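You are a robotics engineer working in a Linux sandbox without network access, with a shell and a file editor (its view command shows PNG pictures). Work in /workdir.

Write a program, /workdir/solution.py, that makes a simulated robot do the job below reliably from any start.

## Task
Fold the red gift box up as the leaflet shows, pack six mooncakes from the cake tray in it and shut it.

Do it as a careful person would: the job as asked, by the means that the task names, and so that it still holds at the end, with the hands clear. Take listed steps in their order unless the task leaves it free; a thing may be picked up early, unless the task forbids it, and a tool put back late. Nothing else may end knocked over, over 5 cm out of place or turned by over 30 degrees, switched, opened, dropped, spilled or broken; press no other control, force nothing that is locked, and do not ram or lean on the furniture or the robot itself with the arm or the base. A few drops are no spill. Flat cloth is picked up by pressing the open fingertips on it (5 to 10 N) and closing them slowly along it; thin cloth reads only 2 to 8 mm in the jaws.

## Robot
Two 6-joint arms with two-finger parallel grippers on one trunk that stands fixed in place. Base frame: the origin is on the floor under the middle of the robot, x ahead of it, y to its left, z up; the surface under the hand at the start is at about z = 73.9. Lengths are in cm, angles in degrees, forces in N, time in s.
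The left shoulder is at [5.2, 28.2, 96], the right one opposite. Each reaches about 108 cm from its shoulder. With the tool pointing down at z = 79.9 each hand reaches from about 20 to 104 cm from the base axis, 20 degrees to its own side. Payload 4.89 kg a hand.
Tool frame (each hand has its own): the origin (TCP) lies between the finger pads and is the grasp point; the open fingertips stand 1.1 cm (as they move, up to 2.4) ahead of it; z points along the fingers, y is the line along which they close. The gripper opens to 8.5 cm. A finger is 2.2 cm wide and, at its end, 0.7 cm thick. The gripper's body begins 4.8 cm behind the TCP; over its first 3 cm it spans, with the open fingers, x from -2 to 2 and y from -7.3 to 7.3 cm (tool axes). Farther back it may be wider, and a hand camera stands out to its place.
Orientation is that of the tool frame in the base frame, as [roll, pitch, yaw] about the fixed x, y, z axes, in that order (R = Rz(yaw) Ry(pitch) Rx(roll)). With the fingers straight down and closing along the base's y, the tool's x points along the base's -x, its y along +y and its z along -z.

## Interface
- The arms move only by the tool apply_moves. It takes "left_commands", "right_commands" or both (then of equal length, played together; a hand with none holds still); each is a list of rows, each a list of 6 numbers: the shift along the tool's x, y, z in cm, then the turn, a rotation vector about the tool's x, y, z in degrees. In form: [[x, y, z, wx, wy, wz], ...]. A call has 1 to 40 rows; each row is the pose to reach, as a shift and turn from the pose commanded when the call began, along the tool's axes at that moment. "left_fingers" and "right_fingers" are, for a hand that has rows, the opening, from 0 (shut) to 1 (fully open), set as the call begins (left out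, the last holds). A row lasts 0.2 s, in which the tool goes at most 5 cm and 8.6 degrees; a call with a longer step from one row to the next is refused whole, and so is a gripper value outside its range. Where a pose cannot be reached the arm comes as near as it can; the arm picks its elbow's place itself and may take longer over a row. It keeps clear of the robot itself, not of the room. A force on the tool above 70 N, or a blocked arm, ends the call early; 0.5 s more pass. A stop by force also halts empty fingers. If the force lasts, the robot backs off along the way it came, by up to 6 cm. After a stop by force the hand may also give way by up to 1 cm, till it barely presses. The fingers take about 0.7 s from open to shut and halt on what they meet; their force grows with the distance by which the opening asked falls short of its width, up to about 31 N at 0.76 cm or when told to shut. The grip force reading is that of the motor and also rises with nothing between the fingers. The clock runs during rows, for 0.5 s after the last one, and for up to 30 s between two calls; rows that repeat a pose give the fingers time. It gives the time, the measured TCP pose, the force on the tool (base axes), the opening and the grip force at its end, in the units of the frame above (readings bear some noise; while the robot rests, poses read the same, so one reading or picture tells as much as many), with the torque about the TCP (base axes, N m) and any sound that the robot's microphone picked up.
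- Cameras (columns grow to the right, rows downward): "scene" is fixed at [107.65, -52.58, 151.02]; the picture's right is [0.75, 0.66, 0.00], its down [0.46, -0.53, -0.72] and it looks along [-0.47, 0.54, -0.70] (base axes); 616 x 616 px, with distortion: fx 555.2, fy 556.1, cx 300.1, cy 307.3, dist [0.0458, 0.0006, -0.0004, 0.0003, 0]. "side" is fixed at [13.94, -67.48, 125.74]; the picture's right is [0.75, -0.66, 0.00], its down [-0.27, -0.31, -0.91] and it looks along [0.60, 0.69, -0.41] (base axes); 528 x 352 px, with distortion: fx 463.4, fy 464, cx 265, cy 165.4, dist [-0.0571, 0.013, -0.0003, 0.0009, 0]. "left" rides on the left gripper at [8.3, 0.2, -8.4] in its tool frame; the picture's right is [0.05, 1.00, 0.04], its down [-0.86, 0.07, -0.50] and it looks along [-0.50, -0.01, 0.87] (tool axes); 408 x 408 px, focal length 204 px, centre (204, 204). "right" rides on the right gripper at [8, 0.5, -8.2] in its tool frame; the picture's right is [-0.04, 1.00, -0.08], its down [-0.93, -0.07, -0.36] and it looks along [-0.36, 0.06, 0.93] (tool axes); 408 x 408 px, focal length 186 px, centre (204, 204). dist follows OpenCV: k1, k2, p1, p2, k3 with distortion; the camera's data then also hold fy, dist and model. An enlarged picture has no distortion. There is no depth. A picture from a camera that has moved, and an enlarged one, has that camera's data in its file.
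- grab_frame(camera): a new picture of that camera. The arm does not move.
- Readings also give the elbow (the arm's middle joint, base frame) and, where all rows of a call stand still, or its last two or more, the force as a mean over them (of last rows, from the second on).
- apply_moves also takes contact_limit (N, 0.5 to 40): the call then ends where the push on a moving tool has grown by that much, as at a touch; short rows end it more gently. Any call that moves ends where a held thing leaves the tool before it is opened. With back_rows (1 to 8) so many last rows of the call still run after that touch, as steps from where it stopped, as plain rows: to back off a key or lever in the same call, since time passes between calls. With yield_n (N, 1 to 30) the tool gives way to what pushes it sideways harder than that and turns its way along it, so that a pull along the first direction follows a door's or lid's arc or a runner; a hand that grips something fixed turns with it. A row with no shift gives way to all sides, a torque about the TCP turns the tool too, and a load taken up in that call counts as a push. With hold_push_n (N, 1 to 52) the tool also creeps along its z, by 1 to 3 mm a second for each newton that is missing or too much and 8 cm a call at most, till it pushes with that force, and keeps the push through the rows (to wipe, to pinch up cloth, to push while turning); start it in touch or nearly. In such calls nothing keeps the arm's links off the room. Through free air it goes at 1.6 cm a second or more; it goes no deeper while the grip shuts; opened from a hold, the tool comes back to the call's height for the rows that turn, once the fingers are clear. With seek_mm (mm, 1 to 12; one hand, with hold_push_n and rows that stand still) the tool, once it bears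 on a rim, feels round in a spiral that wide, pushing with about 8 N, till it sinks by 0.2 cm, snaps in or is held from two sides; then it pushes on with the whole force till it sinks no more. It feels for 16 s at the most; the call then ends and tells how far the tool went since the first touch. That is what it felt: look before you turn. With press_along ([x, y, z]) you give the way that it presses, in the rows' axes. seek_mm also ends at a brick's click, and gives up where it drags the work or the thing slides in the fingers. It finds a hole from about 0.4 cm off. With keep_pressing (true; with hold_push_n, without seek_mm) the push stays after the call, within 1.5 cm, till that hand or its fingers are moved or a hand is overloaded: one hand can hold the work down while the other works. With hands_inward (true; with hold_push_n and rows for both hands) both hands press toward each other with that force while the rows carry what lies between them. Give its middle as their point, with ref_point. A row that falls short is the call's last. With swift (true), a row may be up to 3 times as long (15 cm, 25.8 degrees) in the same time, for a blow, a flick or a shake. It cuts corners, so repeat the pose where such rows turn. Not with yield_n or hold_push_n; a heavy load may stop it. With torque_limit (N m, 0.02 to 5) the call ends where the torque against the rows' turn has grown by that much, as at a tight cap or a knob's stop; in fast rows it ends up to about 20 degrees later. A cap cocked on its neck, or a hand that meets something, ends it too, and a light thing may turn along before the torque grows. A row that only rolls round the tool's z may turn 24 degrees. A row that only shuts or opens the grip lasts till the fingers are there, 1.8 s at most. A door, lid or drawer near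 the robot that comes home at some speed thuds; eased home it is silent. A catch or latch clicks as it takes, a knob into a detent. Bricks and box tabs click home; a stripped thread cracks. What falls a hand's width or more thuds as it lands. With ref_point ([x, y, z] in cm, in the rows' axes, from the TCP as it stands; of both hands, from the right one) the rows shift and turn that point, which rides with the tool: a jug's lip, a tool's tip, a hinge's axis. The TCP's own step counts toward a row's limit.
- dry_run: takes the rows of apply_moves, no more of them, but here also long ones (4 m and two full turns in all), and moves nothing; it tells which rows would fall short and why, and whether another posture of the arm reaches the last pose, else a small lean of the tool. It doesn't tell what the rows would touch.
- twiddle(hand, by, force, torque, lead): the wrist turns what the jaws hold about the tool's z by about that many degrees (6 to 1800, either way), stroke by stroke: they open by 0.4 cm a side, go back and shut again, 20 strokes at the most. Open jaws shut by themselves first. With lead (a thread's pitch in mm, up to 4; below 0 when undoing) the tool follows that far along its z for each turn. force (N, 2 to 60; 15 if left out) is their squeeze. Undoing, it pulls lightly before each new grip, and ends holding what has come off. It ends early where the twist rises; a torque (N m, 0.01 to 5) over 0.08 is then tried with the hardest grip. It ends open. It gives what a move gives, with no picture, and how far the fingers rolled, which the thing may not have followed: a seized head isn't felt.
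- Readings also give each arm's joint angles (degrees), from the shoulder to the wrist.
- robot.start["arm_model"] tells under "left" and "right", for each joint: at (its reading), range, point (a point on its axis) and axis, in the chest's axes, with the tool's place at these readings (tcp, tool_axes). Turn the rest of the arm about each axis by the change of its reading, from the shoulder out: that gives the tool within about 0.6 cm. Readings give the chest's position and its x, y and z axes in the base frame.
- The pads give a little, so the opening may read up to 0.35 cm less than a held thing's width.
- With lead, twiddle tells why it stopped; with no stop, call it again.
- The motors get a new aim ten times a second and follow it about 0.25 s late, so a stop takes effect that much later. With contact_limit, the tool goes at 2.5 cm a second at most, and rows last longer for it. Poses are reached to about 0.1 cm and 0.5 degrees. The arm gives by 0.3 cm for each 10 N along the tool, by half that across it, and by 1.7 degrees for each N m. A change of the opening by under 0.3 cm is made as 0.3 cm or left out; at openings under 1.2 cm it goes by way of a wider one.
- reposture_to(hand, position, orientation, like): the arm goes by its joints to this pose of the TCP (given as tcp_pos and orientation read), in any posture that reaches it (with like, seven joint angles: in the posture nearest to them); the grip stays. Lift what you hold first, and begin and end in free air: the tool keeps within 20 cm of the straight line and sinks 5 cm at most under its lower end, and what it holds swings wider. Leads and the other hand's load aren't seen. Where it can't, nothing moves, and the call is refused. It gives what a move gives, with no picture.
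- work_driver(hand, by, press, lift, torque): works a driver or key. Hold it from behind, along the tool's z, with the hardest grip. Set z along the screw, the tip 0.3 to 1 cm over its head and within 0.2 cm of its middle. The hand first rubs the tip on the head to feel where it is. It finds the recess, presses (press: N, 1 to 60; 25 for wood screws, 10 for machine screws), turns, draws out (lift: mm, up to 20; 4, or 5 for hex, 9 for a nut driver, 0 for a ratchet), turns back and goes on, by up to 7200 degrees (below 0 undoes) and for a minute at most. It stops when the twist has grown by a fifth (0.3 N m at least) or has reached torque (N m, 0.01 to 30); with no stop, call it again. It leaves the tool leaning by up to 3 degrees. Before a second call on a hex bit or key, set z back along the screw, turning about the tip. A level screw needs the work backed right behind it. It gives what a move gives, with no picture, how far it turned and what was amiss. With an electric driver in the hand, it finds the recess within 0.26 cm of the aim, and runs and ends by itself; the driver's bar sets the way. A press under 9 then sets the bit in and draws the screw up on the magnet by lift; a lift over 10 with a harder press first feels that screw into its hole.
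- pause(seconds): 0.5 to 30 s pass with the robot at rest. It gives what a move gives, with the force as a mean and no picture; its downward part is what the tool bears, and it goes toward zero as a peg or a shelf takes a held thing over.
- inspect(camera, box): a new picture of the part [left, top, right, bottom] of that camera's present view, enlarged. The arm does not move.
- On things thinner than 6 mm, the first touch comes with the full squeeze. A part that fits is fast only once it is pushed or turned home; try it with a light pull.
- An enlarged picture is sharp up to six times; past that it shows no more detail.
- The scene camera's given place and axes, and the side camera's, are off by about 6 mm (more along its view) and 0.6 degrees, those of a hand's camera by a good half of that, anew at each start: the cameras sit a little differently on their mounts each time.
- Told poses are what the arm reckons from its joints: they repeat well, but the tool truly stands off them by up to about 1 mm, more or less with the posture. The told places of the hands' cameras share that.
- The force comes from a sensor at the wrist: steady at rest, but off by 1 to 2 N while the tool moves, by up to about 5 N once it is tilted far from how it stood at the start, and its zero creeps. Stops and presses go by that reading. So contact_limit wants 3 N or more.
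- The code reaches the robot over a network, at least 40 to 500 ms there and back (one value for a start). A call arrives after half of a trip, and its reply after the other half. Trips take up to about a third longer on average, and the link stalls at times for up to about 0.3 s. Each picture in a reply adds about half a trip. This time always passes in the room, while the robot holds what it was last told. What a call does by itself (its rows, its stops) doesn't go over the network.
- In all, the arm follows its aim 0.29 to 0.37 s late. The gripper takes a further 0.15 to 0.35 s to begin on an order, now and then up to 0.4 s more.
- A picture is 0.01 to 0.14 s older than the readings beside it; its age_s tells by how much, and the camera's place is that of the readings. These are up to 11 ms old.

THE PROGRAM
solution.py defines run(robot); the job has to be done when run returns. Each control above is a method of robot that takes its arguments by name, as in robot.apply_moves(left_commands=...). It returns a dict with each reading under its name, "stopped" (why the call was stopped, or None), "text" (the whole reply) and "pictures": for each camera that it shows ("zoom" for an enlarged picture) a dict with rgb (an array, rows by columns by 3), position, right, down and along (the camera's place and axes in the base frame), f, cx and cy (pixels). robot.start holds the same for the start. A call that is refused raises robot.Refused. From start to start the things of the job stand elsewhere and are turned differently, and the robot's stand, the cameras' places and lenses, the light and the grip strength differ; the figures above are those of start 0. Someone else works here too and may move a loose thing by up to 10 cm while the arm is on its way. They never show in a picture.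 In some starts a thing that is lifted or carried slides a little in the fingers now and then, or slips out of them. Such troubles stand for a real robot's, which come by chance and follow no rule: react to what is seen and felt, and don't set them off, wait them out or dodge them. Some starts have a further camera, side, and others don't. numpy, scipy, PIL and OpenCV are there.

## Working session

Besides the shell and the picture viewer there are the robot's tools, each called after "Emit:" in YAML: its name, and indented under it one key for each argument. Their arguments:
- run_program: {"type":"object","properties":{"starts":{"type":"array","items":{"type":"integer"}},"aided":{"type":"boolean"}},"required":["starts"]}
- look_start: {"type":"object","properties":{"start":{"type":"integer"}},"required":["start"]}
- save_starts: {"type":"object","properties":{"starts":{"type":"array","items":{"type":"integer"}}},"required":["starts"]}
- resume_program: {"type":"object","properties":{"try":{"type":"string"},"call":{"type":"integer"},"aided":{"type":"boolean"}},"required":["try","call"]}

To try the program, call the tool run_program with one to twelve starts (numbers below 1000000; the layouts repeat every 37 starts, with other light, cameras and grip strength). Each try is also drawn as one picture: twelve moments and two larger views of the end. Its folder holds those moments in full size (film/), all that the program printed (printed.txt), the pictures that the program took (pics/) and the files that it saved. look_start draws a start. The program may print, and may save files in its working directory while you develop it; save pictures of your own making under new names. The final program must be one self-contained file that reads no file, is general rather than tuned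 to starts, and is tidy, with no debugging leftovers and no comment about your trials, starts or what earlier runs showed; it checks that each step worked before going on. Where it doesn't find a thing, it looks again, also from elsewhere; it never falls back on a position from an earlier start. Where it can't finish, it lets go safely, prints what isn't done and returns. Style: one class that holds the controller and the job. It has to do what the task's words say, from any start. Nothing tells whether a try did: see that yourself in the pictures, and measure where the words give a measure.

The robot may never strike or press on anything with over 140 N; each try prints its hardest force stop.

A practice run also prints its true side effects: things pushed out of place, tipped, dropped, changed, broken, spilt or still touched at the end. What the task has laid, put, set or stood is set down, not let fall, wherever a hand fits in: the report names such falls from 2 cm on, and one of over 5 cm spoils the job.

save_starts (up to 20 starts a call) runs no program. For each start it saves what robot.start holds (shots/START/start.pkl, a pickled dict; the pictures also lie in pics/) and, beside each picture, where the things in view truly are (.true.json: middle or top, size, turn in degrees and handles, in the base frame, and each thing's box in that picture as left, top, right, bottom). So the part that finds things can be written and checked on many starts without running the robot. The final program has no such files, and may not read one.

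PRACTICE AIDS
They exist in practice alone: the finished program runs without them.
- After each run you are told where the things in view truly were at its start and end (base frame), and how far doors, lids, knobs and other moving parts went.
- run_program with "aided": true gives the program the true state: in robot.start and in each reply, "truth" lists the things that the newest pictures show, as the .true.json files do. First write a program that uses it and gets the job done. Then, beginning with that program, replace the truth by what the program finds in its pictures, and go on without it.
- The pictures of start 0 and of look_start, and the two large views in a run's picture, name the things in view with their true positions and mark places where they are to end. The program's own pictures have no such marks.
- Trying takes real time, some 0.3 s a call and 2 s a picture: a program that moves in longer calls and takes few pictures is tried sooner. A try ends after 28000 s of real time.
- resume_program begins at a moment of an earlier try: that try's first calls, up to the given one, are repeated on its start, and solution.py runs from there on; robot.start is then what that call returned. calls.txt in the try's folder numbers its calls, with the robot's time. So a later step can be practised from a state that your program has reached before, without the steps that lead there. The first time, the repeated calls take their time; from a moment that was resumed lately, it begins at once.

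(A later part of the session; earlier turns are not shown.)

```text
truly, at the start (base frame, cm): red gift box middle [66.8, 18.0, 74.6], turned 13.0 degrees; mooncake middle [75.0, -5.9, 76.2], turned 161.0 degrees; red gift box inside top [66.7, 18.1, 74.7], turned 13.0 degrees; mooncake middle [80.5, -13.5, 76.2], turned 52.0 degrees; mooncake middle [74.1, -12.3, 76.2], turned -101.0 degrees; mooncake middle [71.0, -19.1, 76.2], turned 71.0 degrees; mooncake middle [80.6, -6.7, 76.2], turned -165.0 degrees; mooncake middle [78.1, -20.2, 76.2], turned 30.0 degrees; red gift box back wall middle [64.6, 27.5, 74.6], turned to -0.0 degrees (shut 90.0, open 0.0); red gift box right back ear middle [76.5, 30.2, 74.6], turned to 0.0 degrees (shut 90.0, open 0.0); red gift box lid middle [62.5, 36.8, 74.6], turned to 0.0 degrees (shut 90.0, open 0.0); red gift box right side middle [78.7, 20.7, 74.6], turned to 0.0 degrees (shut 90.0, open 0.0); red gift box left back ear middle [52.7, 24.7, 74.6], turned to 0.0 degrees (shut 90.0, open 0.0); red gift box right lid wing middle [73.4, 39.6, 74.6], turned to 0.0 degrees (shut 90.0, open 0.0); red gift box left side middle [54.9, 15.2, 74.6], turned to 0.0 degrees (shut 90.0, open 0.0); red gift box left lid wing middle [51.4, 34.6, 74.6], turned to 0.0 degrees (shut 90.0, open 0.0)
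truly, at the end (base frame, cm): red gift box middle [62.7, 17.9, 74.6], turned 14.0 degrees; mooncake middle [67.1, 21.7, 76.0], turned 175.0 degrees; red gift box inside top [62.7, 18.0, 74.7], turned 14.0 degrees; mooncake middle [68.6, 16.5, 76.0], turned -165.0 degrees; mooncake middle [62.2, 20.4, 76.0], turned -101.0 degrees; mooncake middle [63.4, 15.1, 76.0], turned 51.0 degrees; mooncake middle [56.6, 19.0, 76.0], turned 72.0 degrees; mooncake middle [58.1, 13.8, 76.0], turned 29.0 degrees; red gift box left back ear middle [54.4, 22.9, 77.2], turned to 91.7 degrees (shut 90.0, open 0.0); red gift box back wall middle [60.9, 25.0, 77.2], turned to 87.7 degrees (shut 90.0, open 0.0); red gift box right back ear middle [67.6, 26.2, 77.2], turned to 91.6 degrees (shut 90.0, open 0.0); red gift box left lid wing middle [53.7, 15.7, 78.1], turned to 91.0 degrees (shut 90.0, open 0.0); red gift box left side middle [53.4, 15.5, 77.2], turned to 89.8 degrees (shut 90.0, open 0.0); red gift box lid middle [62.5, 18.4, 80.1], turned to 89.7 degrees (shut 90.0, open 0.0); cake tray middle [76.3, -14.0, 75.0], turned -11.0 degrees; red gift box left front ear middle [57.9, 9.4, 77.2], turned to 89.6 degrees (shut 90.0, open 0.0)
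truly, parts that move: red gift box back wall turns from 90 (shut) to 0 (open) degrees: -0 at the start, -0.2 to 90.5 on the way, 87.7 at the end; red gift box right back ear turns from 90 (shut) to 0 (open) degrees: 0 at the start, -39.7 to 170.8 on the way, 91.6 at the end; red gift box lid turns from 90 (shut) to 0 (open) degrees: 0 at the start, -0.2 to 89.7 on the way, 89.7 at the end; red gift box right side turns from 90 (shut) to 0 (open) degrees: 0 at the start, 0 to 154.8 on the way, 89.8 at the end; red gift box left back ear turns from 90 (shut) to 0 (open) degrees: 0 at the start, -44.4 to 171.5 on the way, 91.7 at the end; red gift box right lid wing turns from 90 (shut) to 0 (open) degrees: 0 at the start, 0 to 172 on the way, 91.1 at the end; red gift box left side turns from 90 (shut) to 0 (open) degrees: 0 at the start, 0 to 156.1 on the way, 89.8 at the end; red gift box left lid wing turns from 90 (shut) to 0 (open) degrees: 0 at the start, 0 to 172 on the way, 91 at the end
The box is folded, packed with six mooncakes and shut.

start 1057: the program ran to its end; ended at 890 s after 550 calls; force stops 0; side effects: none; picture: runs/058_start1057/film.png
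truly, at the start (base frame, cm): red gift box middle [77.7, 7.1, 74.9], turned -12.0 degrees; mooncake middle [76.0, -25.9, 76.7], turned -86.0 degrees; red gift box inside top [77.7, 7.2, 75.0], turned -12.0 degrees; mooncake middle [76.8, -10.2, 76.8], turned -152.0 degrees; mooncake middle [83.2, -23.9, 76.7], turned 30.0 degrees; mooncake middle [70.5, -14.0, 76.8], turned 17.0 degrees; mooncake middle [78.8, -18.8, 76.8], turned -83.0 degrees; mooncake middle [71.2, -20.5, 76.7], turned 16.0 degrees; red gift box left side middle [65.7, 9.5, 74.9], turned to -0.0 degrees (shut 90.0, open 0.0); red gift box left back ear middle [67.7, 19.1, 74.9], turned to 0.0 degrees (shut 90.0, open 0.0); red gift box left front ear middle [63.8, -0.2, 74.9], turned to -0.0 degrees (shut 90.0, open 0.0); red gift box left lid wing middle [70.6, 28.5, 74.9], turned to 0.0 degrees (shut 90.0, open 0.0); red gift box back wall middle [79.7, 16.7, 74.9], turned to -0.0 degrees (shut 90.0, open 0.0); red gift box front wall middle [75.7, -2.6, 74.9], turned to -0.0 degrees (shut 90.0, open 0.0); red gift box wall top middle [75.1, -5.3, 74.9], turned to -0.0 degrees (shut 90.0, open 0.0); red gift box lid middle [81.6, 25.9, 74.9], turned to 0.0 degrees (shut 90.0, open 0.0)
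truly, at the end (base frame, cm): red gift box middle [75.4, 13.9, 74.9], turned 9.0 degrees; mooncake middle [75.0, 16.4, 76.4], turned -90.0 degrees; red gift box inside top [75.4, 14.0, 75.0], turned 9.0 degrees; mooncake middle [80.4, 17.3, 76.4], turned -158.0 degrees; mooncake middle [81.4, 12.0, 76.4], turned 9.0 degrees; mooncake middle [75.9, 11.3, 76.4], turned 10.0 degrees; mooncake middle [69.7, 15.7, 76.4], turned 24.0 degrees; mooncake middle [70.5, 10.4, 76.4], turned -92.0 degrees; cake tray middle [76.0, -18.9, 75.3], turned -158.0 degrees; red gift box left back ear middle [67.6, 19.8, 77.5], turned to 90.3 degrees (shut 90.0, open 0.0); red gift box back wall middle [74.3, 21.1, 77.5], turned to 87.6 degrees (shut 90.0, open 0.0); red gift box left lid wing middle [66.2, 12.6, 78.6], turned to 90.8 degrees (shut 90.0, open 0.0); red gift box left side middle [65.9, 12.5, 77.5], turned to 89.7 degrees (shut 90.0, open 0.0); red gift box right back ear middle [81.1, 21.8, 77.6], turned to 90.0 degrees (shut 90.0, open 0.0); red gift box left front ear middle [69.8, 6.0, 77.5], turned to 89.6 degrees (shut 90.0, open 0.0); red gift box lid middle [75.3, 14.5, 80.5], turned to 89.0 degrees (shut 90.0, open 0.0)
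truly, parts that move: red gift box left side turns from 90 (shut) to 0 (open) degrees: -0 at the start, -0 to 157.9 on the way, 89.7 at the end; red gift box left back ear turns from 90 (shut) to 0 (open) degrees: 0 at the start, -51.8 to 170.7 on the way, 90.3 at the end; red gift box left front ear turns from 90 (shut) to 0 (open) degrees: -0 at the start, -51.9 to 171.5 on the way, 89.6 at the end; red gift box left lid wing turns from 90 (shut) to 0 (open) degrees: 0 at the start, 0 to 172 on the way, 90.8 at the end; red gift box back wall turns from 90 (shut) to 0 (open) degrees: -0 at the start, -0.2 to 90.5 on the way, 87.6 at the end; red gift box front wall turns from 90 (shut) to 0 (open) degrees: -0 at the start, -0 to 90.6 on the way, 89.5 at the end; red gift box wall top turns from 90 (shut) to 0 (open) degrees: -0 at the start, -0 to 88.1 on the way, 85 at the end; red gift box lid turns from 90 (shut) to 0 (open) degrees: 0 at the start, -0.2 to 89 on the way, 89 at the end
The box is folded, packed with six mooncakes and shut.

start 1068: the program ran to its end; ended at 76 s after 50 calls; force stops 0; side effects: none; picture: runs/058_start1068/film.png
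truly, at the start (base frame, cm): red gift box middle [84.7, 20.2, 74.5], turned 35.0 degrees; mooncake middle [87.9, -17.0, 76.1], turned -22.0 degrees; red gift box inside top [84.6, 20.3, 74.6], turned 35.0 degrees; mooncake middle [84.6, -31.5, 76.1], turned -179.0 degrees; mooncake middle [92.3, -21.7, 76.1], turned 20.0 degrees; mooncake middle [79.0, -27.5, 76.1], turned 8.0 degrees; mooncake middle [88.4, -26.8, 76.1], turned -15.0 degrees; mooncake middle [82.8, -23.1, 76.1], turned 78.0 degrees; red gift box left back ear middle [69.1, 21.1, 74.5], turned to 0.0 degrees (shut 90.0, open 0.0); red gift box left side middle [74.7, 13.2, 74.5], turned to -0.0 degrees (shut 90.0, open 0.0); red gift box left lid wing middle [64.2, 29.7, 74.5], turned to 0.0 degrees (shut 90.0, open 0.0); red gift box left front ear middle [80.4, 5.1, 74.5], turned to -0.0 degrees (shut 90.0, open 0.0); red gift box back wall middle [79.0, 28.2, 74.5], turned to -0.0 degrees (shut 90.0, open 0.0); red gift box lid middle [73.6, 35.9, 74.5], turned to -0.0 degrees (shut 90.0, open 0.0); cake tray middle [85.3, -24.0, 75.0], turned 138.0 degrees; red gift box front wall middle [90.3, 12.1, 74.5], turned to -0.0 degrees (shut 90.0, open 0.0)
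truly, at the end (base frame, cm): red gift box middle [84.7, 20.2, 74.5], turned 35.0 degrees; mooncake middle [87.9, -17.0, 76.1], turned -22.0 degrees; red gift box inside top [84.6, 20.3, 74.6], turned 35.0 degrees; mooncake middle [84.6, -31.5, 76.1], turned -179.0 degrees; mooncake middle [92.3, -21.7, 76.1], turned 20.0 degrees; mooncake middle [79.0, -27.5, 76.1], turned 8.0 degrees; mooncake middle [88.4, -26.8, 76.1], turned -15.0 degrees; mooncake middle [82.8, -23.1, 76.1], turned 78.0 degrees; red gift box lid flap middle [68.4, 43.3, 74.5], turned to 0.0 degrees (shut 90.0, open 0.0); red gift box lid middle [73.6, 35.9, 74.5], turned to 0.0 degrees (shut 90.0, open 0.0); red gift box right lid wing middle [82.6, 42.7, 74.5], turned to 0.0 degrees (shut 90.0, open 0.0); cake tray middle [85.3, -24.0, 75.0], turned 138.0 degrees; red gift box left lid wing middle [64.2, 29.8, 74.5], turned to 0.0 degrees (shut 90.0, open 0.0); red gift box back wall middle [79.0, 28.2, 74.5], turned to -0.0 degrees (shut 90.0, open 0.0); red gift box right back ear middle [89.0, 35.2, 74.5], turned to 0.0 degrees (shut 90.0, open 0.0); red gift box left back ear middle [69.1, 21.2, 74.5], turned to 0.0 degrees (shut 90.0, open 0.0)
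truly, parts that move: red gift box left back ear turns from 90 (shut) to 0 (open) degrees: 0 at the start, 0 to 0 on the way, 0 at the end; red gift box left side turns from 90 (shut) to 0 (open) degrees: -0 at the start, -0 to -0 on the way, 0 at the end; red gift box left lid wing turns from 90 (shut) to 0 (open) degrees: 0 at the start, 0 to 0 on the way, 0 at the end; red gift box left front ear turns from 90 (shut) to 0 (open) degrees: -0 at the start, -0 to -0 on the way, 0 at the end; red gift box back wall turns from 90 (shut) to 0 (open) degrees: -0 at the start, -0 to -0 on the way, -0 at the end; red gift box lid turns from 90 (shut) to 0 (open) degrees: -0 at the start, -0 to -0 on the way, 0 at the end; red gift box front wall turns from 90 (shut) to 0 (open) degrees: -0 at the start, -0 to -0 on the way, 0 at the end; red gift box right side turns from 90 (shut) to 0 (open) degrees: 0 at the start, 0 to 0 on the way, 0 at the end
Not done, as the flat box is not to be found. Still to fold: near side, far side, near front ear, far front ear, near back ear, far back ear, front wall, inner wall, near wing, far wing, flap, back wall, lid. Cakes still to pack: 6.
```

```bash
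cd /workdir && ls && md5sum solution.py final_v3.py && cat build.sh && wc -l src/*.py && cat src/e_plan.py
```

```text
__pycache__
build.sh
common.py
core.py
dev.py
e1.py
e2.py
e3.py
e4.py
e5.py
e6.py
ends.py
final_v1.py
final_v2.py
final_v3.py
full.py
grips.py
layouts.py
leaf.py
lib.py
mock.py
mont.py
old
pics
rep.py
runs
rv.py
shots
show.sh
solution.py
src
start0
sub.py
t1.py
t10.py
t11.py
t12.py
t13.py
t14.py
t15.py
t16.py
t17.py
t18.py
t2.py
t3.py
t35.py
t4.py
t5.py
t6.py
t7.py
t8.py
t9.py
tab.py
tab2.py
v
x1.py
889d81e439c1e444cba281f3ffe93a1a  solution.py
889d81e439c1e444cba281f3ffe93a1a  final_v3.py
#!/bin/bash
# build.sh [devfile]: core.py = the parts; solution.py = core + run() or a dev tail
cd /workdir; cat src/[a-y]_*.py > core.py
if [ -n "$1" ]; then cat core.py dev.py $1 > solution.py; else cat core.py src/z_run.py > solution.py; fi
python -m py_compile solution.py
  275 src/a_head.py
  201 src/b_arms.py
  230 src/c_eyes.py
  103 src/d_room.py
  192 src/e_plan.py
  191 src/f_fold.py
  180 src/g_pack.py
    4 src/z_run.py
 1376 total

    def survey(self):
        """Finds the box, the table's height, the errors of the cameras' mounts and what stands about."""
        for _ in range(3):
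            views = list(self.overviews.values())
            self.place = self.search_box(views)
            self.learn_colours(views, self.place)
            self.place = self.fit_box(views, self.place, calibrate=True)[0]
            self.feel_table()
            views = self.look_round(13)
            self.overviews = {view["camera"]: view for view in views}
            self.learn_colours(views, self.place)
            place, _, errors, counts = self.fit_box(views, self.place, calibrate=True)
            if len(counts) == len(views) and np.all(counts[:, 0] >= 0.7 * counts[:, 1] - 10):
                self.place, self.mount_error = place, errors
                return self.chart_table(views)
        raise RuntimeError("the flat box is not to be found")

    def look_round(self, lowest):
        """Views of the table from three poses of each hand and from afar."""
        views = []
        for yaw, height in ((0, lowest), (55, 26), (-55, 26)):
            self.travel({hand: self.lookout(hand, self.beside_box(hand), yaw, height) for hand in HANDS})
            views += [self.snap(hand) for hand in HANDS]
        views.append(self.snap("scene"))
        self.travel({})
        return [*views, self.snap("scene")]

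    def feel_table(self):
        """Takes the table's height from a touch on the box's floor."""
        above = self.box_frame() @ fingertip(2.5 * Z, attitude(-self.place[2]))
        hand = max(HANDS, key=lambda hand: self.posture(hand, above, 0)[2][0])
        aside = self.lookout(OTHER[hand], self.beside_box(OTHER[hand], 12, 30))
        self.travel({hand: above, OTHER[hand]: aside}, dict.fromkeys(HANDS, 0))
        if self.move({hand: [pose(-5 * Z) @ above]}, step=0.25, touch=4):
            raise RuntimeError("there is no table under the box")
        self.move({hand: [pose(-0.3 * Z) @ self.aim[hand]]}, dwell=2)
        self.table = carry(self.measured(hand), finger_length(0) * Z)[2] - CARD
        self.withdraw()

    # ---------------------------------------------------------------- choosing how and where to work

    def holds(self, worker, spots, standing):
        """Ways for the other hand to press the card down, clear of the worker and of the standing panels."""
        hand = OTHER[worker.hand]
        own, others = self.hand_spheres(hand, 0), self.hand_spheres(worker.hand, worker.opening)
        walls = self.box_points(standing)
        walls = np.insert(walls[walls[:, 2] > 1], 3, 0, 1)
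        things = np.vstack([walls, *(np.c_[carry(tcp, others[:, :3]), others[:, 3]] for tcp in worker.poses)])
        for back, aside in ((0, 15), (0, 35), (15, 30), (0, 45), (25, 30), (15, 45), (34, 34), (25, 45), (42, 15)):
            options = [pressing(spot, -OUTWARD[hand] * yaw, (-back, OUTWARD[hand] * aside))
                       for yaw in sorted(range(-105, 136, 15), key=abs) for spot in spots]
            rooms = [min(np.min(cdist(centres, things[:, :3]) - things[:, 3] - own[:, 3:]),
                         np.min((centres[:, 2] - own[:, 3])[own[:, 3] > 1]) - 0.7, 1.2)
                     for centres in (carry(tcp, own[:, :3]) for tcp in options)]
            if max(rooms) > 0.4:
                yield worker, Part(hand, 0, [options[np.argmax(rooms)]])

    def list_ways(self, name):
        """The ways to do a step, the most favoured first, each as the working and the helping hand's part."""
        _, hinge, way, _ = PANELS[name]
        stage = next(index for index, stage in enumerate(STAGES) if name in stage)
        standing = dict.fromkeys(PANELS, 0) | {crease: angle for past in STAGES[:stage + 1] for crease, angle in past.items()}
        standing |= dict.fromkeys(("front wall", "wall top"), standing["inner wall"])
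        if name == "lid":
            return [(Part("left", 0, [under_lid(15, 23), under_lid(60), on_lid(0), on_lid(50), on_lid(62), on_lid(77)]),
                     Part("right", 0, [poking("right", -9, 3.8)] * 4 + [tucking(62, 90), tucking(77, 0)]))]
        if name == "back wall":
            worker = Part("left", 5, [on_flap(0) @ pose(-4 * Z), on_flap(30), on_flap(60), on_flap(95)])
            return [(worker, Part("right", 3, [on_front(lean)])) for lean in (-13, -22)]
        if name == "inner wall":
            sagging, upright = on_side(1, 3, 20)
            points = (-19, 5.5, 35), (-7.2, 8.5, 35), (-4.7, 0.6, 0)
            return [(Part("right", 4.2, [*(rolling(y, z, lean, tilt, -2.1) for y, z, tilt in points), clamping()]),
                     Part("left", 3.4, [sagging, upright, upright, on_ridge(WALL)])) for lean in (0, -15, -24)]
        if name.endswith("ear"):
            hand = "left" if way[1] > 0 else "right"
            return [(Part(hand, 0, [at_ear(name, *point, way[1] * lean) for point in ((-5.6, 2.6), (0.5, -2.6))]),
                     Part(OTHER[hand], 3.4, on_side(np.sign(hinge[0]), -3 * way[1], -way[1] * away)))
                    for lean, away in ((10, 22), (30, 15), (0, 38))]
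        if name == "front wall":
            poses, spots = [hooking(name, FRONT + 0.6, 0), hooking(name, 0, 9)], [(0, 2), (0, 5), (0, 12)]
        else:
            depth = WALL if name.endswith("side") else BRIM
            poses = [hooking(name, depth + 0.6, 0), overbending(name, depth, 90), overbending(name, depth, 170)]
            spots = [(hinge - way * back)[:2] for back in ((9.2, 11.5, 7) if name == "flap" else (13.3, 15.6, 11.5, 10))]
        hands = HANDS[::-1] if name == "front wall" else HANDS
        return [hold for hand in hands for hold in self.holds(Part(hand, 0, poses), spots, standing)]

    def rate(self, ways, places):
        """For each place of the box, the index of the best of the ways and the room that it leaves, up to 2 cm."""
        frames = self.box_frame(places)
        choice, best = np.zeros(len(places), int), np.full(len(places), -9.0)
        for index, parts in enumerate(ways):
            open_ = np.flatnonzero(best < 0.7)
            if len(open_) == 0:
                break
            room = np.minimum(2, self.clearance(parts, frames[open_]).min(1))
            for part in parts:
                tip = carry(part.poses[0], finger_length(0) * Z)
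                inland = self.inland(frames[open_] @ np.append(tip, 1))
                if tip[2] < 1:  # a pressing tip needs the table under it; a hooking one must not meet the table's edge
                    room = np.minimum(room, inland - 1.5 if tip[2] > 0.1 else np.abs(inland + 1.7) - 1.7)
            better = room > best[open_] + 0.1
            choice[open_[better]], best[open_[better]] = index, room[better]
        return choice, best

    def packing_ways(self):
        """The ways to the empty slots for the hands that reach all over the tray."""
        reach = {hand: np.linalg.norm(self.tray - SHOULDERS[hand][:2]) for hand in HANDS}
        hands = [hand for hand in sorted(HANDS, key=reach.get) if reach[hand] <= max(91, min(reach.values()))]
        return [[Part(hand, 5, [on_cake(slot, slot_yaw(slot), lean) for slot in self.slots])]
                for hand in hands for lean in CAKE_LEANS]

    def rate_step(self, name, places):
        """Rates the ways to do a step.

        The raised lid needs the whole floor on the table, and it is shut where the cakes can be packed too.
        """
        if name not in self.ways:
            self.ways[name] = self.list_ways(name)
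        choice, room = self.rate(self.ways[name], places)
        if name in ("back wall", "lid"):
            room = np.minimum(room, -self.overhang(places) - (0 if name == "lid" else 0.5))
        if name == "lid" and self.slots:
            room = np.minimum(room, self.rate(self.packing_ways(), places)[1])
        return choice, room

    def placed(self, points, places):
        """Where points of the box frame lie, for each place of the box."""
        frames = self.box_frame(places)
        return points @ frames[:, :3, :3].transpose(0, 2, 1) + frames[:, None, :3, 3]

    def overhang(self, places):
        """How far the floor, or the root of the open lid, stands out over the table's edge."""
        return -np.min(self.inland(self.placed(np.vstack([PANELS["floor"][3], 16 * Y]), places)), 1)

    def under_tray(self):
        """Whether the tray touches the card or rests on it."""
        rim = carry(self.box_frame(), self.box_points(self.angles))
        return np.any((self.elbow_room(rim) < 0.4) & (np.linalg.norm(rim[:, :2] - self.tray, axis=1) < 17))

    def handles(self):
        """The ways for one hand to take the box along: by a wall if one stands, else by pressing on the floor."""
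        sides = [sx for end, sx in (("near", -1), ("far", 1)) if self.angles[end + " side"] > 70]
        hands = ["left"] if self.under_tray() else HANDS
        if sides:
            return [[Part(hand, 2.8, on_side(sx, 0.1 * OUTWARD[hand], lean * OUTWARD[hand], 3.2))]
                    for lean in (0, 25, 40) for sx in sides for hand in hands]
        return [[Part(hand, 0, [pressing((0, y), 0, (-back, aside * OUTWARD[hand]))])]
                for y, back, aside in ((2, 0, 0), (2, 20, 0), (8, 20, 20)) for hand in hands]

    def better_place(self, stages):
        """A place within one slide from which most of the coming steps can be done, and the way to slide there."""
        handles = self.handles()
        turns = np.arange(-120, 121, 10) if handles[0][0].opening else [0]
        places = self.place + np.array(list(itertools.product(np.arange(-21, 22, 1.5), np.arange(-30, 31, 2), turns)))
        places = places[(self.overhang(places) < 3) & (np.abs(places[:, 2] - 10) < 75)]
        rim = self.box_points(self.angles)[::3]
        leeway = np.minimum(self.elbow_room(carry(self.box_frame(), rim)) - 0.4, 1)
        for share in np.linspace(1, 0.1, 10):
            between = self.place + share * (places - self.place)
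            clear = np.all(self.elbow_room(self.placed(rim, between)) > (1 if share == 1 else leeway), 1)
            places = places[clear & (self.overhang(between) < 5)]
        usable = [way for way in handles if self.rate([way], [self.place])[1][0] > 0]
        choice, room = self.rate(usable, places)
        effort = np.linalg.norm((places - self.place) * [1, 1, 0.3], axis=1) / 25 + np.maximum(self.overhang(places) + 0.5, 0) / 2
        merit = np.where(room > 0, -effort, -np.inf)
        alive = np.flatnonzero(room > 0)
        for stage in stages:
            if len(alive):
                rooms = np.array([self.rate_step(name, places[alive])[1] for name in stage])
                merit[alive] += np.sum((rooms > 0.3) * (5 + np.minimum(rooms, 0.8)), 0)
                alive = alive[rooms.min(0) > 0.3]
        if not np.any(merit > 0):
            return None
        return places[merit.argmax()], usable[choice[merit.argmax()]][0]

    def choose(self, stages):
        """The next step and the way to do it; the box is slid first if none can be done where it lies."""
        for slides in itertools.count():
            ratings = {name: self.rate_step(name, [self.place]) for name in stages[0]}
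            name = max(ratings, key=lambda name: min(ratings[name][1][0], 0))
            (index,), (room,) = ratings[name]
            safe = self.overhang([self.place])[0] < 4 and not self.under_tray()
            move = self.better_place(stages) if slides < (6 if room < 0 else 0 if safe else 3) else None
            if move:
                self.slide(*move)
            elif room > -1:
                return name, self.ways[name][index]
            else:
                raise RuntimeError("there is no room to work on the " + name)
```

View /workdir/runs/058_start1068/film.png

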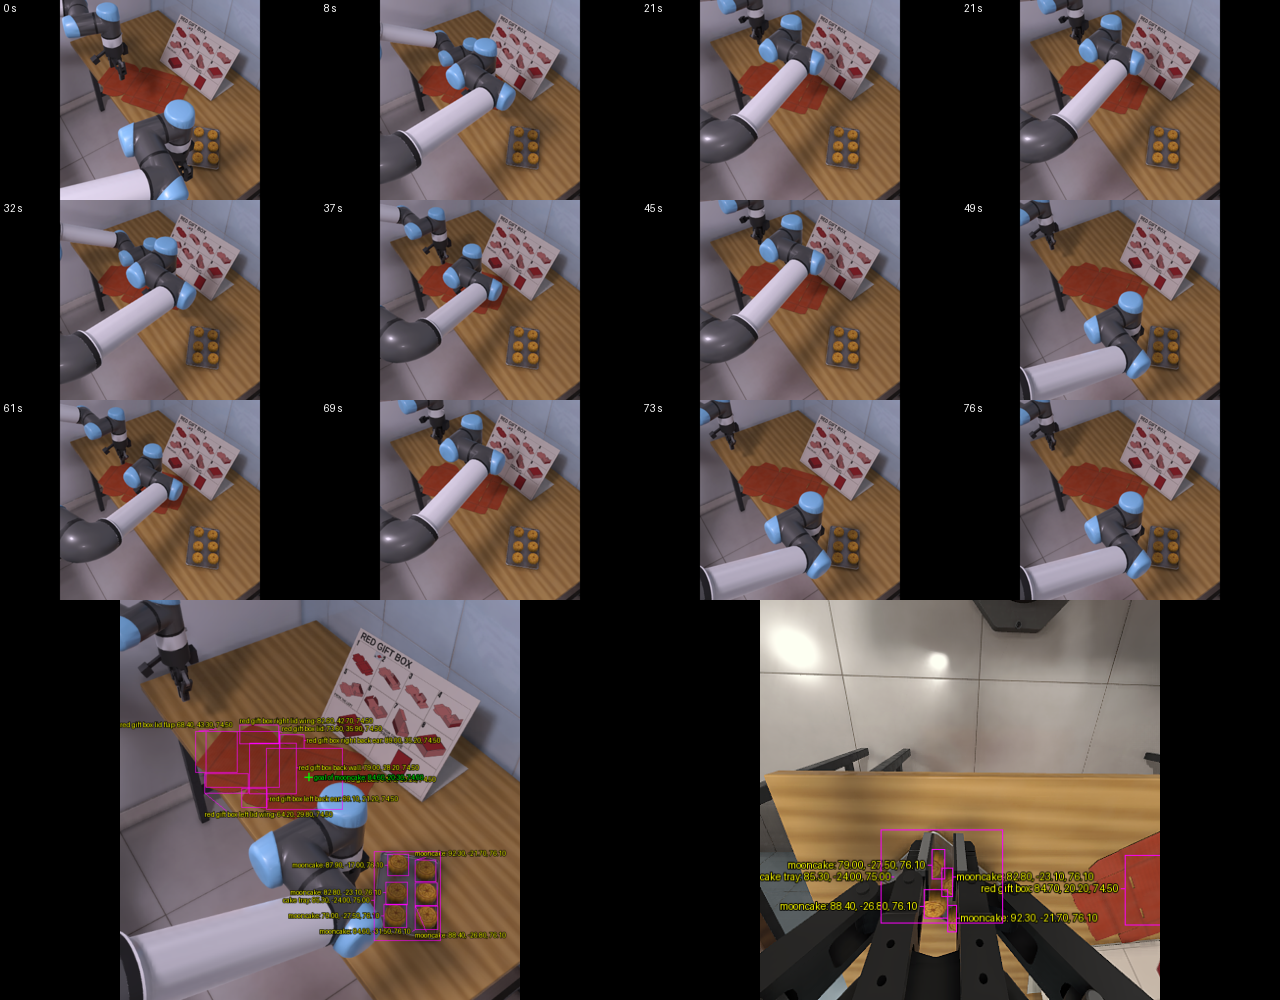

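```bash
cd /workdir && cat src/c_eyes.py && cat dev.py full.py
```

```text
    # ---------------------------------------------------------------- pictures

    @staticmethod
    def camera_pose(picture):
        return pose(picture["position"], np.transpose([picture["right"], picture["down"], picture["along"]]))

    def view(self, camera, picture):
        """A picture's redness, its tones (warmth, hue, brightness), its camera and the part of it that the robot leaves open."""
        red, green, blue = cv2.split(cv2.GaussianBlur(np.asarray(picture["rgb"], np.float32) + 4, (0, 0), 0.8))
        view = {"camera": camera, "red": (red - green) / (red + green),
                "tones": [np.log(red / blue), 2 * np.log(red / green), 0.7 * np.log(red + green)],
                "pose": self.camera_pose(picture), "dist": picture.get("dist"),
                "mount": self.measured(camera)[:3, :3] if camera in HANDS else np.eye(3),
                "focal": np.array([picture["f"], picture.get("fy") or picture["f"]]),
                "centre": np.array([picture["cx"], picture["cy"]]) - 0.5, "open": np.ones(red.shape, np.uint8)}
        ring = np.arange(0, 360, 30)[:, None]
        for hand in HANDS:
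            centres, radii, _ = self.posture(hand, self.measured(hand), self.width(hand))
            for centre, radius in zip(centres[0], radii + (0.5 if camera == hand else 0.9)):
                ray = centre - view["pose"][:3, 3]
                if ray @ view["pose"][:3, 2] > radius + 1:
                    a = unit(np.cross(ray, view["pose"][:3, 0]))
                    disc = centre + radius * (cos(ring) * a + sin(ring) * unit(np.cross(ray, a)))
                    shade(view["open"], self.project(view, disc), 0)
        return view

    def project(self, view, points, error=None):
        """Pixels of points in the base frame, with the camera's mounting error taken out."""
        error = self.mount_error[view["camera"]] if error is None else error
        axes = turn(view["mount"] @ error[3:]) @ view["pose"][:3, :3]
        seen = (points - view["pose"][:3, 3] - view["mount"] @ error[:3]) @ axes
        flat = seen[..., :2] / np.maximum(seen[..., 2:], 0.3)
        if view["dist"] is not None:
            k1, k2, p1, p2, k3 = view["dist"]
            x, y = flat[..., :1], flat[..., 1:]
            r2 = np.minimum(x * x + y * y, 1.5)
            skew = np.concatenate([2 * p1 * x * y + p2 * (r2 + 2 * x * x), 2 * p2 * x * y + p1 * (r2 + 2 * y * y)], -1)
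            flat = flat * (1 + k1 * r2 + k2 * r2 ** 2 + k3 * r2 ** 3) + skew
        return flat * view["focal"] + view["centre"]

    def snap(self, camera, middle=None, radius=32):
        """A new view; of a fixed camera, enlarged round a point if one is given."""
        if middle is None or camera in HANDS:
            return self.view(camera, self.robot.grab_frame(camera=camera)["pictures"][camera])
        whole = self.overviews[camera]
        size = np.array(whole["red"].shape[::-1])
        half = min(whole["focal"][0] * radius / np.linalg.norm(middle - whole["pose"][:3, 3]), size.min() / 2)
        centre = np.clip(self.project(whole, middle), half, size - half)
        box = [int(value) for value in (*(centre - half), *(centre + half))]
        return self.view(camera, self.robot.inspect(camera=camera, box=box)["pictures"]["zoom"])

    def level_grid(self, middle, radius, cell, height):
        """A square of points on a level plane; rows go with x and columns with y."""
        steps = np.arange(-radius, radius + cell / 2, cell)
        x, y = np.meshgrid(middle[0] + steps, middle[1] + steps, indexing="ij")
        return np.stack([x, y, np.full_like(x, self.table + height)], -1)

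    def lay_out(self, view, image, grid):
        """The values of one of a view's images at a grid's points, and which of those it sees."""
        pixels = self.project(view, grid)
        return sample(image, pixels, 0), sample(view["open"], pixels, 0) > 0.99

    # ---------------------------------------------------------------- seeing the box

    def box_frame(self, places=None):
        """The box frame in the base frame: where the box lies, or for one or many other places."""
        x, y, yaw = np.transpose(self.place if places is None else places)
        frames = np.tile(pose(self.table * Z), (*np.shape(yaw), 1, 1))
        frames[..., 0, [0, 1, 3]] = np.transpose([cos(yaw), -sin(yaw), x])
        frames[..., 1, [0, 1, 3]] = np.transpose([sin(yaw), cos(yaw), y])
        return frames

    def silhouette(self, view, place, angles):
        mask = np.zeros_like(view["open"])
        box, frames = self.box_frame(place), fold(angles)
        for name, panel in PANELS.items():
            shade(mask, self.project(view, carry(box @ frames[name], panel[3])))
        return mask

    def search_box(self, views):
        """The place on the table where the box's shape stands out most as redder than what lies round it."""
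        middle, reach = (np.array([72.0, 10.0, 0.0]), 50) if self.place is None else (self.place, 18)
        yaws = middle[2] + np.arange(-90, 91, 5)
        wide, narrow = (self.level_grid(middle, radius, 1, 0) for radius in (reach + 40, 40))
        scores = np.zeros((len(yaws), 2 * reach + 1, 2 * reach + 1))
        for view in views:
            red, seen = self.lay_out(view, view["red"], wide)
            votes = [np.float32(np.clip((red - level) / 0.03, -1, 1) * seen) for level in np.arange(0.16, 0.45, 0.04)]
            for score, yaw in zip(scores, yaws):
                mask = self.silhouette(view, [*middle[:2], yaw], self.angles)
                shape = np.float32(sample(mask, self.project(view, narrow), 0))
                ring = ndimage.maximum_filter(shape, 7) - shape
                pattern = shape - ring * shape.sum() / (ring.sum() + 1)
                score += np.max([cv2.matchTemplate(vote, pattern, cv2.TM_CCORR) for vote in votes], 0)
        best, row, column = np.unravel_index(np.argmax(scores), scores.shape)
        return np.array([middle[0] + row - reach, middle[1] + column - reach, yaws[best]])

    def match_outline(self, view, place, angles, reach):
        """Pairs points on the model's outline with the nearest red-to-not-red edges within `reach` cm.

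        Gives the points' panels, the points in the flat blank, the edges' pixels and outward
        normals, the cm that a pixel spans, and the number of outline points that are in sight.
        """
        box, frames = self.box_frame(place), fold(angles)
        owner, flat, points, ways = [], [], [], []
        for index, (name, (rim, along)) in enumerate(RIMS.items()):
            frame = box @ frames[name]
            face = rim + Z * CARD / 2 * np.sign(frame[:3, 2] @ (view["pose"][:3, 3] - carry(frame, rim[0])))
            owner += [index] * len(rim)
            flat.append(face), points.append(carry(frame, face)), ways.append(along @ frame[:3, :3].T)
        owner, flat, points, ways = np.array(owner), np.vstack(flat), np.vstack(points), np.vstack(ways)
        pixels = self.project(view, points)
        normals = unit(self.project(view, points + 0.1 * ways) - pixels) @ np.array([[0, 1], [-1, 0]])
        scale = (points - view["pose"][:3, 3]) @ view["pose"][:3, 2] / view["focal"][0]
        mask = self.silhouette(view, place, angles)
        ahead, behind = (sample(mask, pixels + sign * np.array([2.5, 4, 6])[:, None, None] * normals).mean(0) for sign in (1, -1))
        normals[ahead > behind] *= -1
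        keep = (np.minimum(ahead, behind) < 0.05) & (np.maximum(ahead, behind) > 0.6) & (scale * view["focal"][0] > 4)
        keep &= sample(view["open"], pixels + np.array([-3.5, 0, 3.5])[:, None, None] * normals, 0).min(0) > 0.99
        owner, flat, pixels, normals, scale = owner[keep], flat[keep], pixels[keep], normals[keep], scale[keep]
        if keep.sum() < 5:
            return owner[:0], flat[:0], pixels[:0], normals[:0], scale[:0], 0
        steps = np.arange(-40, 40.1, 0.5)
        line = pixels[:, None] + steps[:, None] * normals[:, None]
        red = np.where(sample(view["open"], line, 0) > 0.99, sample(view["red"], line), np.nan)
        drop = -ndimage.gaussian_filter1d(red, 2, axis=1, order=1, truncate=3)
        inside, beyond = np.roll(red, 6, 1), np.roll(red, -6, 1)
        table, card = self.card_red[view["camera"]]
        level = (table + card) / 2
        good = (inside > level) & (beyond < level + 0.2 * (card - table)) & (drop > 0.04 * (card - table))
        offset = np.abs(steps) / np.maximum(reach / scale, 2.5)[:, None]
        merit = np.where(good & (offset < 1), drop * (1 - 0.3 * offset ** 2), 0)
        best, rows = np.clip(merit.argmax(1), 1, len(steps) - 2), np.arange(len(merit))
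        before, peak, after = (drop[rows, best + k] for k in (-1, 0, 1))
        found = (merit.max(1) > 0) & (2 * peak > before + after)
        shift = steps[best] + 0.25 * np.clip((after - before) / np.where(found, 2 * peak - before - after, 1), -2, 2)
        edges = pixels + shift[:, None] * normals
        in_sight = found | (sample(view["tones"][0], pixels - 2 * normals) > self.warm_level[view["camera"]])
        return owner[found], flat[found], edges[found], normals[found], scale[found], in_sight.sum()

    def learn_colours(self, views, place):
        """Notes how the card, the table round it and the grey things look to each camera."""
        for camera in {view["camera"] for view in views}:
            card, table, rest = [], [], []
            for view in (view for view in views if view["camera"] == camera):
                mask, colours = self.silhouette(view, place, self.angles), np.dstack([view["red"], view["tones"][0]])
                ring = cv2.dilate(mask, np.ones((49, 49))) - cv2.dilate(mask, np.ones((19, 19)))
                for pixels, region in ((card, cv2.erode(mask, np.ones((9, 9)))), (table, ring), (rest, 1 - mask)):
                    pixels.append(colours[(region & view["open"]) > 0])
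            card, table, rest = np.vstack(card), np.vstack(table), np.vstack(rest)[:, 1]
            if min(len(card), len(table)) > 300:
                self.card_red[camera], warmths = zip(np.percentile(table, 65, 0), np.median(card, 0))
                grey = np.median(np.append(rest[rest < min(warmths) - 0.4], min(warmths) - 0.6))
                self.warm_level[camera] = (min(warmths) + grey) / 2

    def fit_box(self, views, place, calibrate=False):
        """Fits the box's place and bent creases, or else the cameras' mounts, to its outline in the views.

        Gives the place, the angles, the mounting errors and, for each view, how many points of
        the outline agree and how many are in sight.
        """
        views = [view for view in views if view["camera"] in self.card_red]
        creases = sorted(self.bent)
        cameras = sorted({view["camera"] for view in views}) if calibrate else []
        guess = np.concatenate([place, [self.angles[name] for name in creases], np.zeros(6 * len(cameras))])
        doubt = np.concatenate([[2, 2, 6], [8] * len(creases), *([[0.6] * 6] * len(cameras))])

        def unpack(values):
            errors = values[3 + len(creases):].reshape(-1, 6)
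            return values[:3], self.angles | dict(zip(creases, values[3:])), self.mount_error | dict(zip(cameras, errors))

        def misfits(values, matches):
            where, angles, errors = unpack(values)
            folded = fold(angles)
            frames = self.box_frame(where) @ np.array([folded[name] for name in PANELS])
            for view, (owner, flat, edges, normals, scale, _) in zip(views, matches):
                points = np.einsum("nij,nj->ni", frames[owner, :3, :3], flat) + frames[owner, :3, 3]
                yield np.sum((self.project(view, points, errors[view["camera"]]) - edges) * normals, 1) * scale

        def cost(values, matches, tolerance):
            misfit = np.concatenate(list(misfits(values, matches)))
            return np.append(misfit / (1 + (misfit / tolerance) ** 2) ** 0.4, 0.15 * (values - guess) / doubt)

        values, kept = guess, self.mount_error
        for reach in (2.2, 1.2, 0.6, 0.4):
            where, angles, self.mount_error = unpack(values)
            matches = [self.match_outline(view, where, angles, reach) for view in views]
            values = optimize.least_squares(cost, values, args=(matches, reach / 3), x_scale=doubt, max_nfev=8).x
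        counts = [(np.sum(np.abs(misfit) < 0.25), match[-1]) for misfit, match in zip(misfits(values, matches), matches)]
        result = *unpack(values), np.array(counts)
        self.mount_error = kept
        return result

    def likely_angle(self, views, crease):
        """The angle of one crease at which the box's silhouette best covers what is red."""
        choices = np.append(self.angles[crease], np.arange(-48 if crease.endswith("ear") else 0, 97, 8))
        cover = np.append(4.0, np.zeros(len(choices) - 1))
        for view in views:
            table, card = self.card_red[view["camera"]]
            pixel = np.linalg.norm(view["pose"][:3, 3] - self.box_frame()[:3, 3]) / view["focal"][0]
            vote = np.clip(4 * (view["red"] - table) / (card - table) - 2, -1, 1) * view["open"] * pixel ** 2
            vote *= view["tones"][0] > self.warm_level[view["camera"]]
            cover += [np.sum(vote * self.silhouette(view, self.place, self.angles | {crease: angle})) for angle in choices]
        return choices[cover.argmax()]

    def recognise(self, views, place, creases=()):
        """Takes over the box's place and angles if they agree with the views; `creases` may be at any angle."""
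        known = self.place, self.angles
        self.place, self.angles, _, counts = self.fit_box(views, place)
        for crease in creases:
            angle = self.likely_angle(views, crease)
            if abs(angle - self.angles[crease]) > 8:
                self.angles[crease] = angle
                self.place, self.angles, _, counts = self.fit_box(views, self.place)
        agreeing, in_sight = counts.sum(0)
        if agreeing < max(60, 0.62 * in_sight):
            self.place, self.angles = known
            return False
        return True

    def look(self, creases=()):
        """Finds the box anew: where it was, else round about, else with the hands out of the way."""
        for _ in range(2):
            views = [self.snap(camera, carry(self.box_frame(), 5 * Y)) for camera in (*HANDS, "scene")]
            if self.recognise(views, self.place, creases) or self.recognise(views, self.search_box(views), creases):
                return
            self.travel({hand: self.lookout(hand, self.beside_box(hand)) for hand in HANDS})
            creases = [name for name in PANELS if name in self.bent]
        raise RuntimeError("the box is not to be made out")


import pickle, time, builtins, traceback
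from PIL import Image
np.set_printoptions(precision=2, suppress=True, linewidth=220)
def log(*a):
    with open('log.txt', 'a') as f: builtins.print(*a, file=f)
def ab(name): return ''.join(w[0] for w in name.split()) + ('g' if name.endswith('wing') else '')
class Count:
    def __init__(s, r): s._r = r; s.n = 0; s.start = r.start; s.Refused = r.Refused; s.truth = {}; s.cakes = []; s.pics = []
    def __getattr__(s, k):
        f = getattr(s._r, k)
        def g(**kw):
            s.n += 1; r = f(**kw)
            if r.get('stopped'): log('   STOP', s.n, r['stopped'][:130])
            if 'heard' in r.get('text', ''): log('   ', s.n, [l for l in r['text'].split('\n') if 'heard' in l][0][:80])
            if k == 'apply_moves': s.truth = {}
            tr = r.get('truth') if r.get('pictures') else None
            if tr:
                tr = tr['things'] if isinstance(tr, dict) else tr
                s.cakes = [t for t in tr if t['name'] == 'mooncake']
                s.truth.update({t['name'].replace('red gift box ', '').replace('left', 'near').replace('right', 'far').replace('lid ', ''): t for t in tr})
            return r
        return g
class Dev(BoxPacker):
    verbose = True
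    def ck(s, name):
        log('==', name, 'call', s.robot.n, 't', s.reading.get('t'))
        pickle.dump({k: v for k, v in s.__dict__.items() if k not in ('robot', 'ways', 'room', 'overviews', 'survey')}, open(f'ck_{s.robot.n}.pkl', 'wb'))
    @classmethod
    def resume(cls, robot, run, n):
        s = cls.__new__(cls); s.__dict__.update(pickle.load(open(f'/workdir/runs/{run}/ck_{n}.pkl', 'rb')))
        s.room, s.overviews = pickle.load(open(f'/workdir/runs/{run}/room.pkl', 'rb')); s.keep_room()
        s.robot = Count(robot); s.robot.n = n; s.ways = {}; s.clicks = s.setbacks = 0; s.packer = getattr(s, 'packer', 'right'); s.survey = lambda: None
        return s
    def keep_room(s):
        pickle.dump(((s.room[0], s.room[1].astype(np.float32)), {'scene': {**s.overviews['scene'], 'tones': None}}), open('room.pkl', 'wb'))
    def view(s, camera, picture):
        v = super().view(camera, picture); v['n'] = s.robot.n
        with open('views.pkl', 'ab') as f: pickle.dump((s.robot.n, camera, {k: x for k, x in picture.items() if k != 'rgb'}, {k: x for k, x in s.reading.items() if k[:4] in ('left', 'righ')}), f)
        return v
    def chart_table(s, views):
        super().chart_table(views); s.keep_room(); log('chart', round(s.table, 2), s.table_edge, s.tray, s.mount_error)
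    def choose(s, stages):
        s.ck('choose'); name, parts = super().choose(stages)
        log('  ', name, [(p.hand[0], attitude_of(p.poses[0]).round().tolist()) for p in parts], s.rate([parts], [s.place])[1]); return name, parts
    def slide(s, place, parts):
        log('   slide', s.place, '->', place, parts.hand, parts.opening, s.under_tray()); super().slide(place, parts)
    def fit_box(s, views, place, calibrate=False):
        r = super().fit_box(views, place, calibrate); s.counts = r[3]
        if calibrate: log('   calib', r[0], r[3].tolist())
        return r
    def recognise(s, views, place, creases=()):
        before = dict(s.angles)
        ok = super().recognise(views, place, creases); T = s.robot.truth; extra = ''
        with open('looks.pkl', 'ab') as f: pickle.dump(([v['n'] for v in views], place, before, set(s.bent), list(creases), T), f)
        if 'red gift box' in T:
            b = T['red gift box']; extra = f"err {s.place - [*b['centre'][:2], b['yaw']]}"
        ang = ' '.join(f"{ab(k)}={s.angles[k]:.0f}" + (f"/{T[k]['now']:.0f}" if k in T else '') for k in PANELS if k in s.bent)
        log('   look' if ok else '   LOOK FAILED', s.robot.n, s.place, extra, ' '.join(f'{a}/{b}' for a, b in s.counts), ang); return ok
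    def move(s, paths=None, jaws=None, **k):
        ok = super().move(paths, jaws, **k)
        who = [f.name for f in traceback.extract_stack() if f.name not in ('move', 'work', 'stroke')][-1]
        I = np.linalg.inv(s.box_frame()) if s.place is not None else np.eye(4)
        line = f"      m {s.robot.n} {who} " + ' '.join(f"{h[0]}{carry(I @ s.measured(h), 2.4 * Z).round(1)} F{(I[:3, :3] @ s.force(h)).round(0)} w{s.width(h)}/{s.squeeze(h)}" for h in HANDS)
        with open('moves.txt', 'a') as f: builtins.print(re.sub(r' +', ' ', line), file=f)
        for h in HANDS:
            g = gap(s.aim[h], s.measured(h))
            if g[0] > 1.5 + (who in ('slide', 'roll_front')) or g[1] > 4 or np.linalg.norm(s.force(h)) > 35 + 15 * (who in ('slide', 'roll_front')): log('   OFF', s.robot.n, who, h, np.round(g, 1), s.force(h))
        return ok
    def spot_cakes(s, views, *a):
        r = super().spot_cakes(views, *a); log('   spot', s.robot.n, len(r)); return r
    def measure_cakes(s, views, cakes, resize=False):
        r = super().measure_cakes(views, cakes, resize)
        if s.robot.cakes:
            tc = np.array([c['centre'][:2] for c in s.robot.cakes]); m = np.array(r)[:, :2]
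            log('   cakes', (m - tc[cdist(m, tc).argmin(1)]).round(2).tolist(), s.cake_size, s.robot.cakes[0]['size'])
        elif resize: log('   size', s.cake_size)
        return r
    def lay_cake(s, slot, lean):
        log('   grip', s.packer, s.width(s.packer), s.squeeze(s.packer), 'lean', lean); ok = super().lay_cake(slot, lean)
        if not ok: log('   SLIP')
        return ok
    def pick_cake(s, slot):
        r = super().pick_cake(slot)
        if r is None: log('   SLIP? cake gone', s.robot.n)
        return r
    def count_cakes(s):
        super().count_cakes(); log('   count: empty', len(s.slots), 'astray', s.cakes)
    def let_go(s):
        log('   TROUBLE', s.robot.n, traceback.format_exc().strip().split('\n')[-1]); super().let_go()
    def tell(s, tag, cam='scene', names=('front wall', 'wall top', 'inner wall', 'near side', 'far side', 'near front ear', 'far front ear')):
        I = np.linalg.inv(s.box_frame()); F = {h: (I[:3, :3] @ s.force(h)).round(0) for h in HANDS}
        snd = 'CLICK' if 'click' in s.reading.get('text', '') else ''
        s.robot.grab_frame(camera=cam); T = s.robot.truth
        log(tag, *[f"{ab(k)}={T[k]['now']:.0f}" for k in names if k in T], F['right'], s.width('right'), s.squeeze('right'), snd)
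def run(robot):
    Dev(Count(robot)).run()
```

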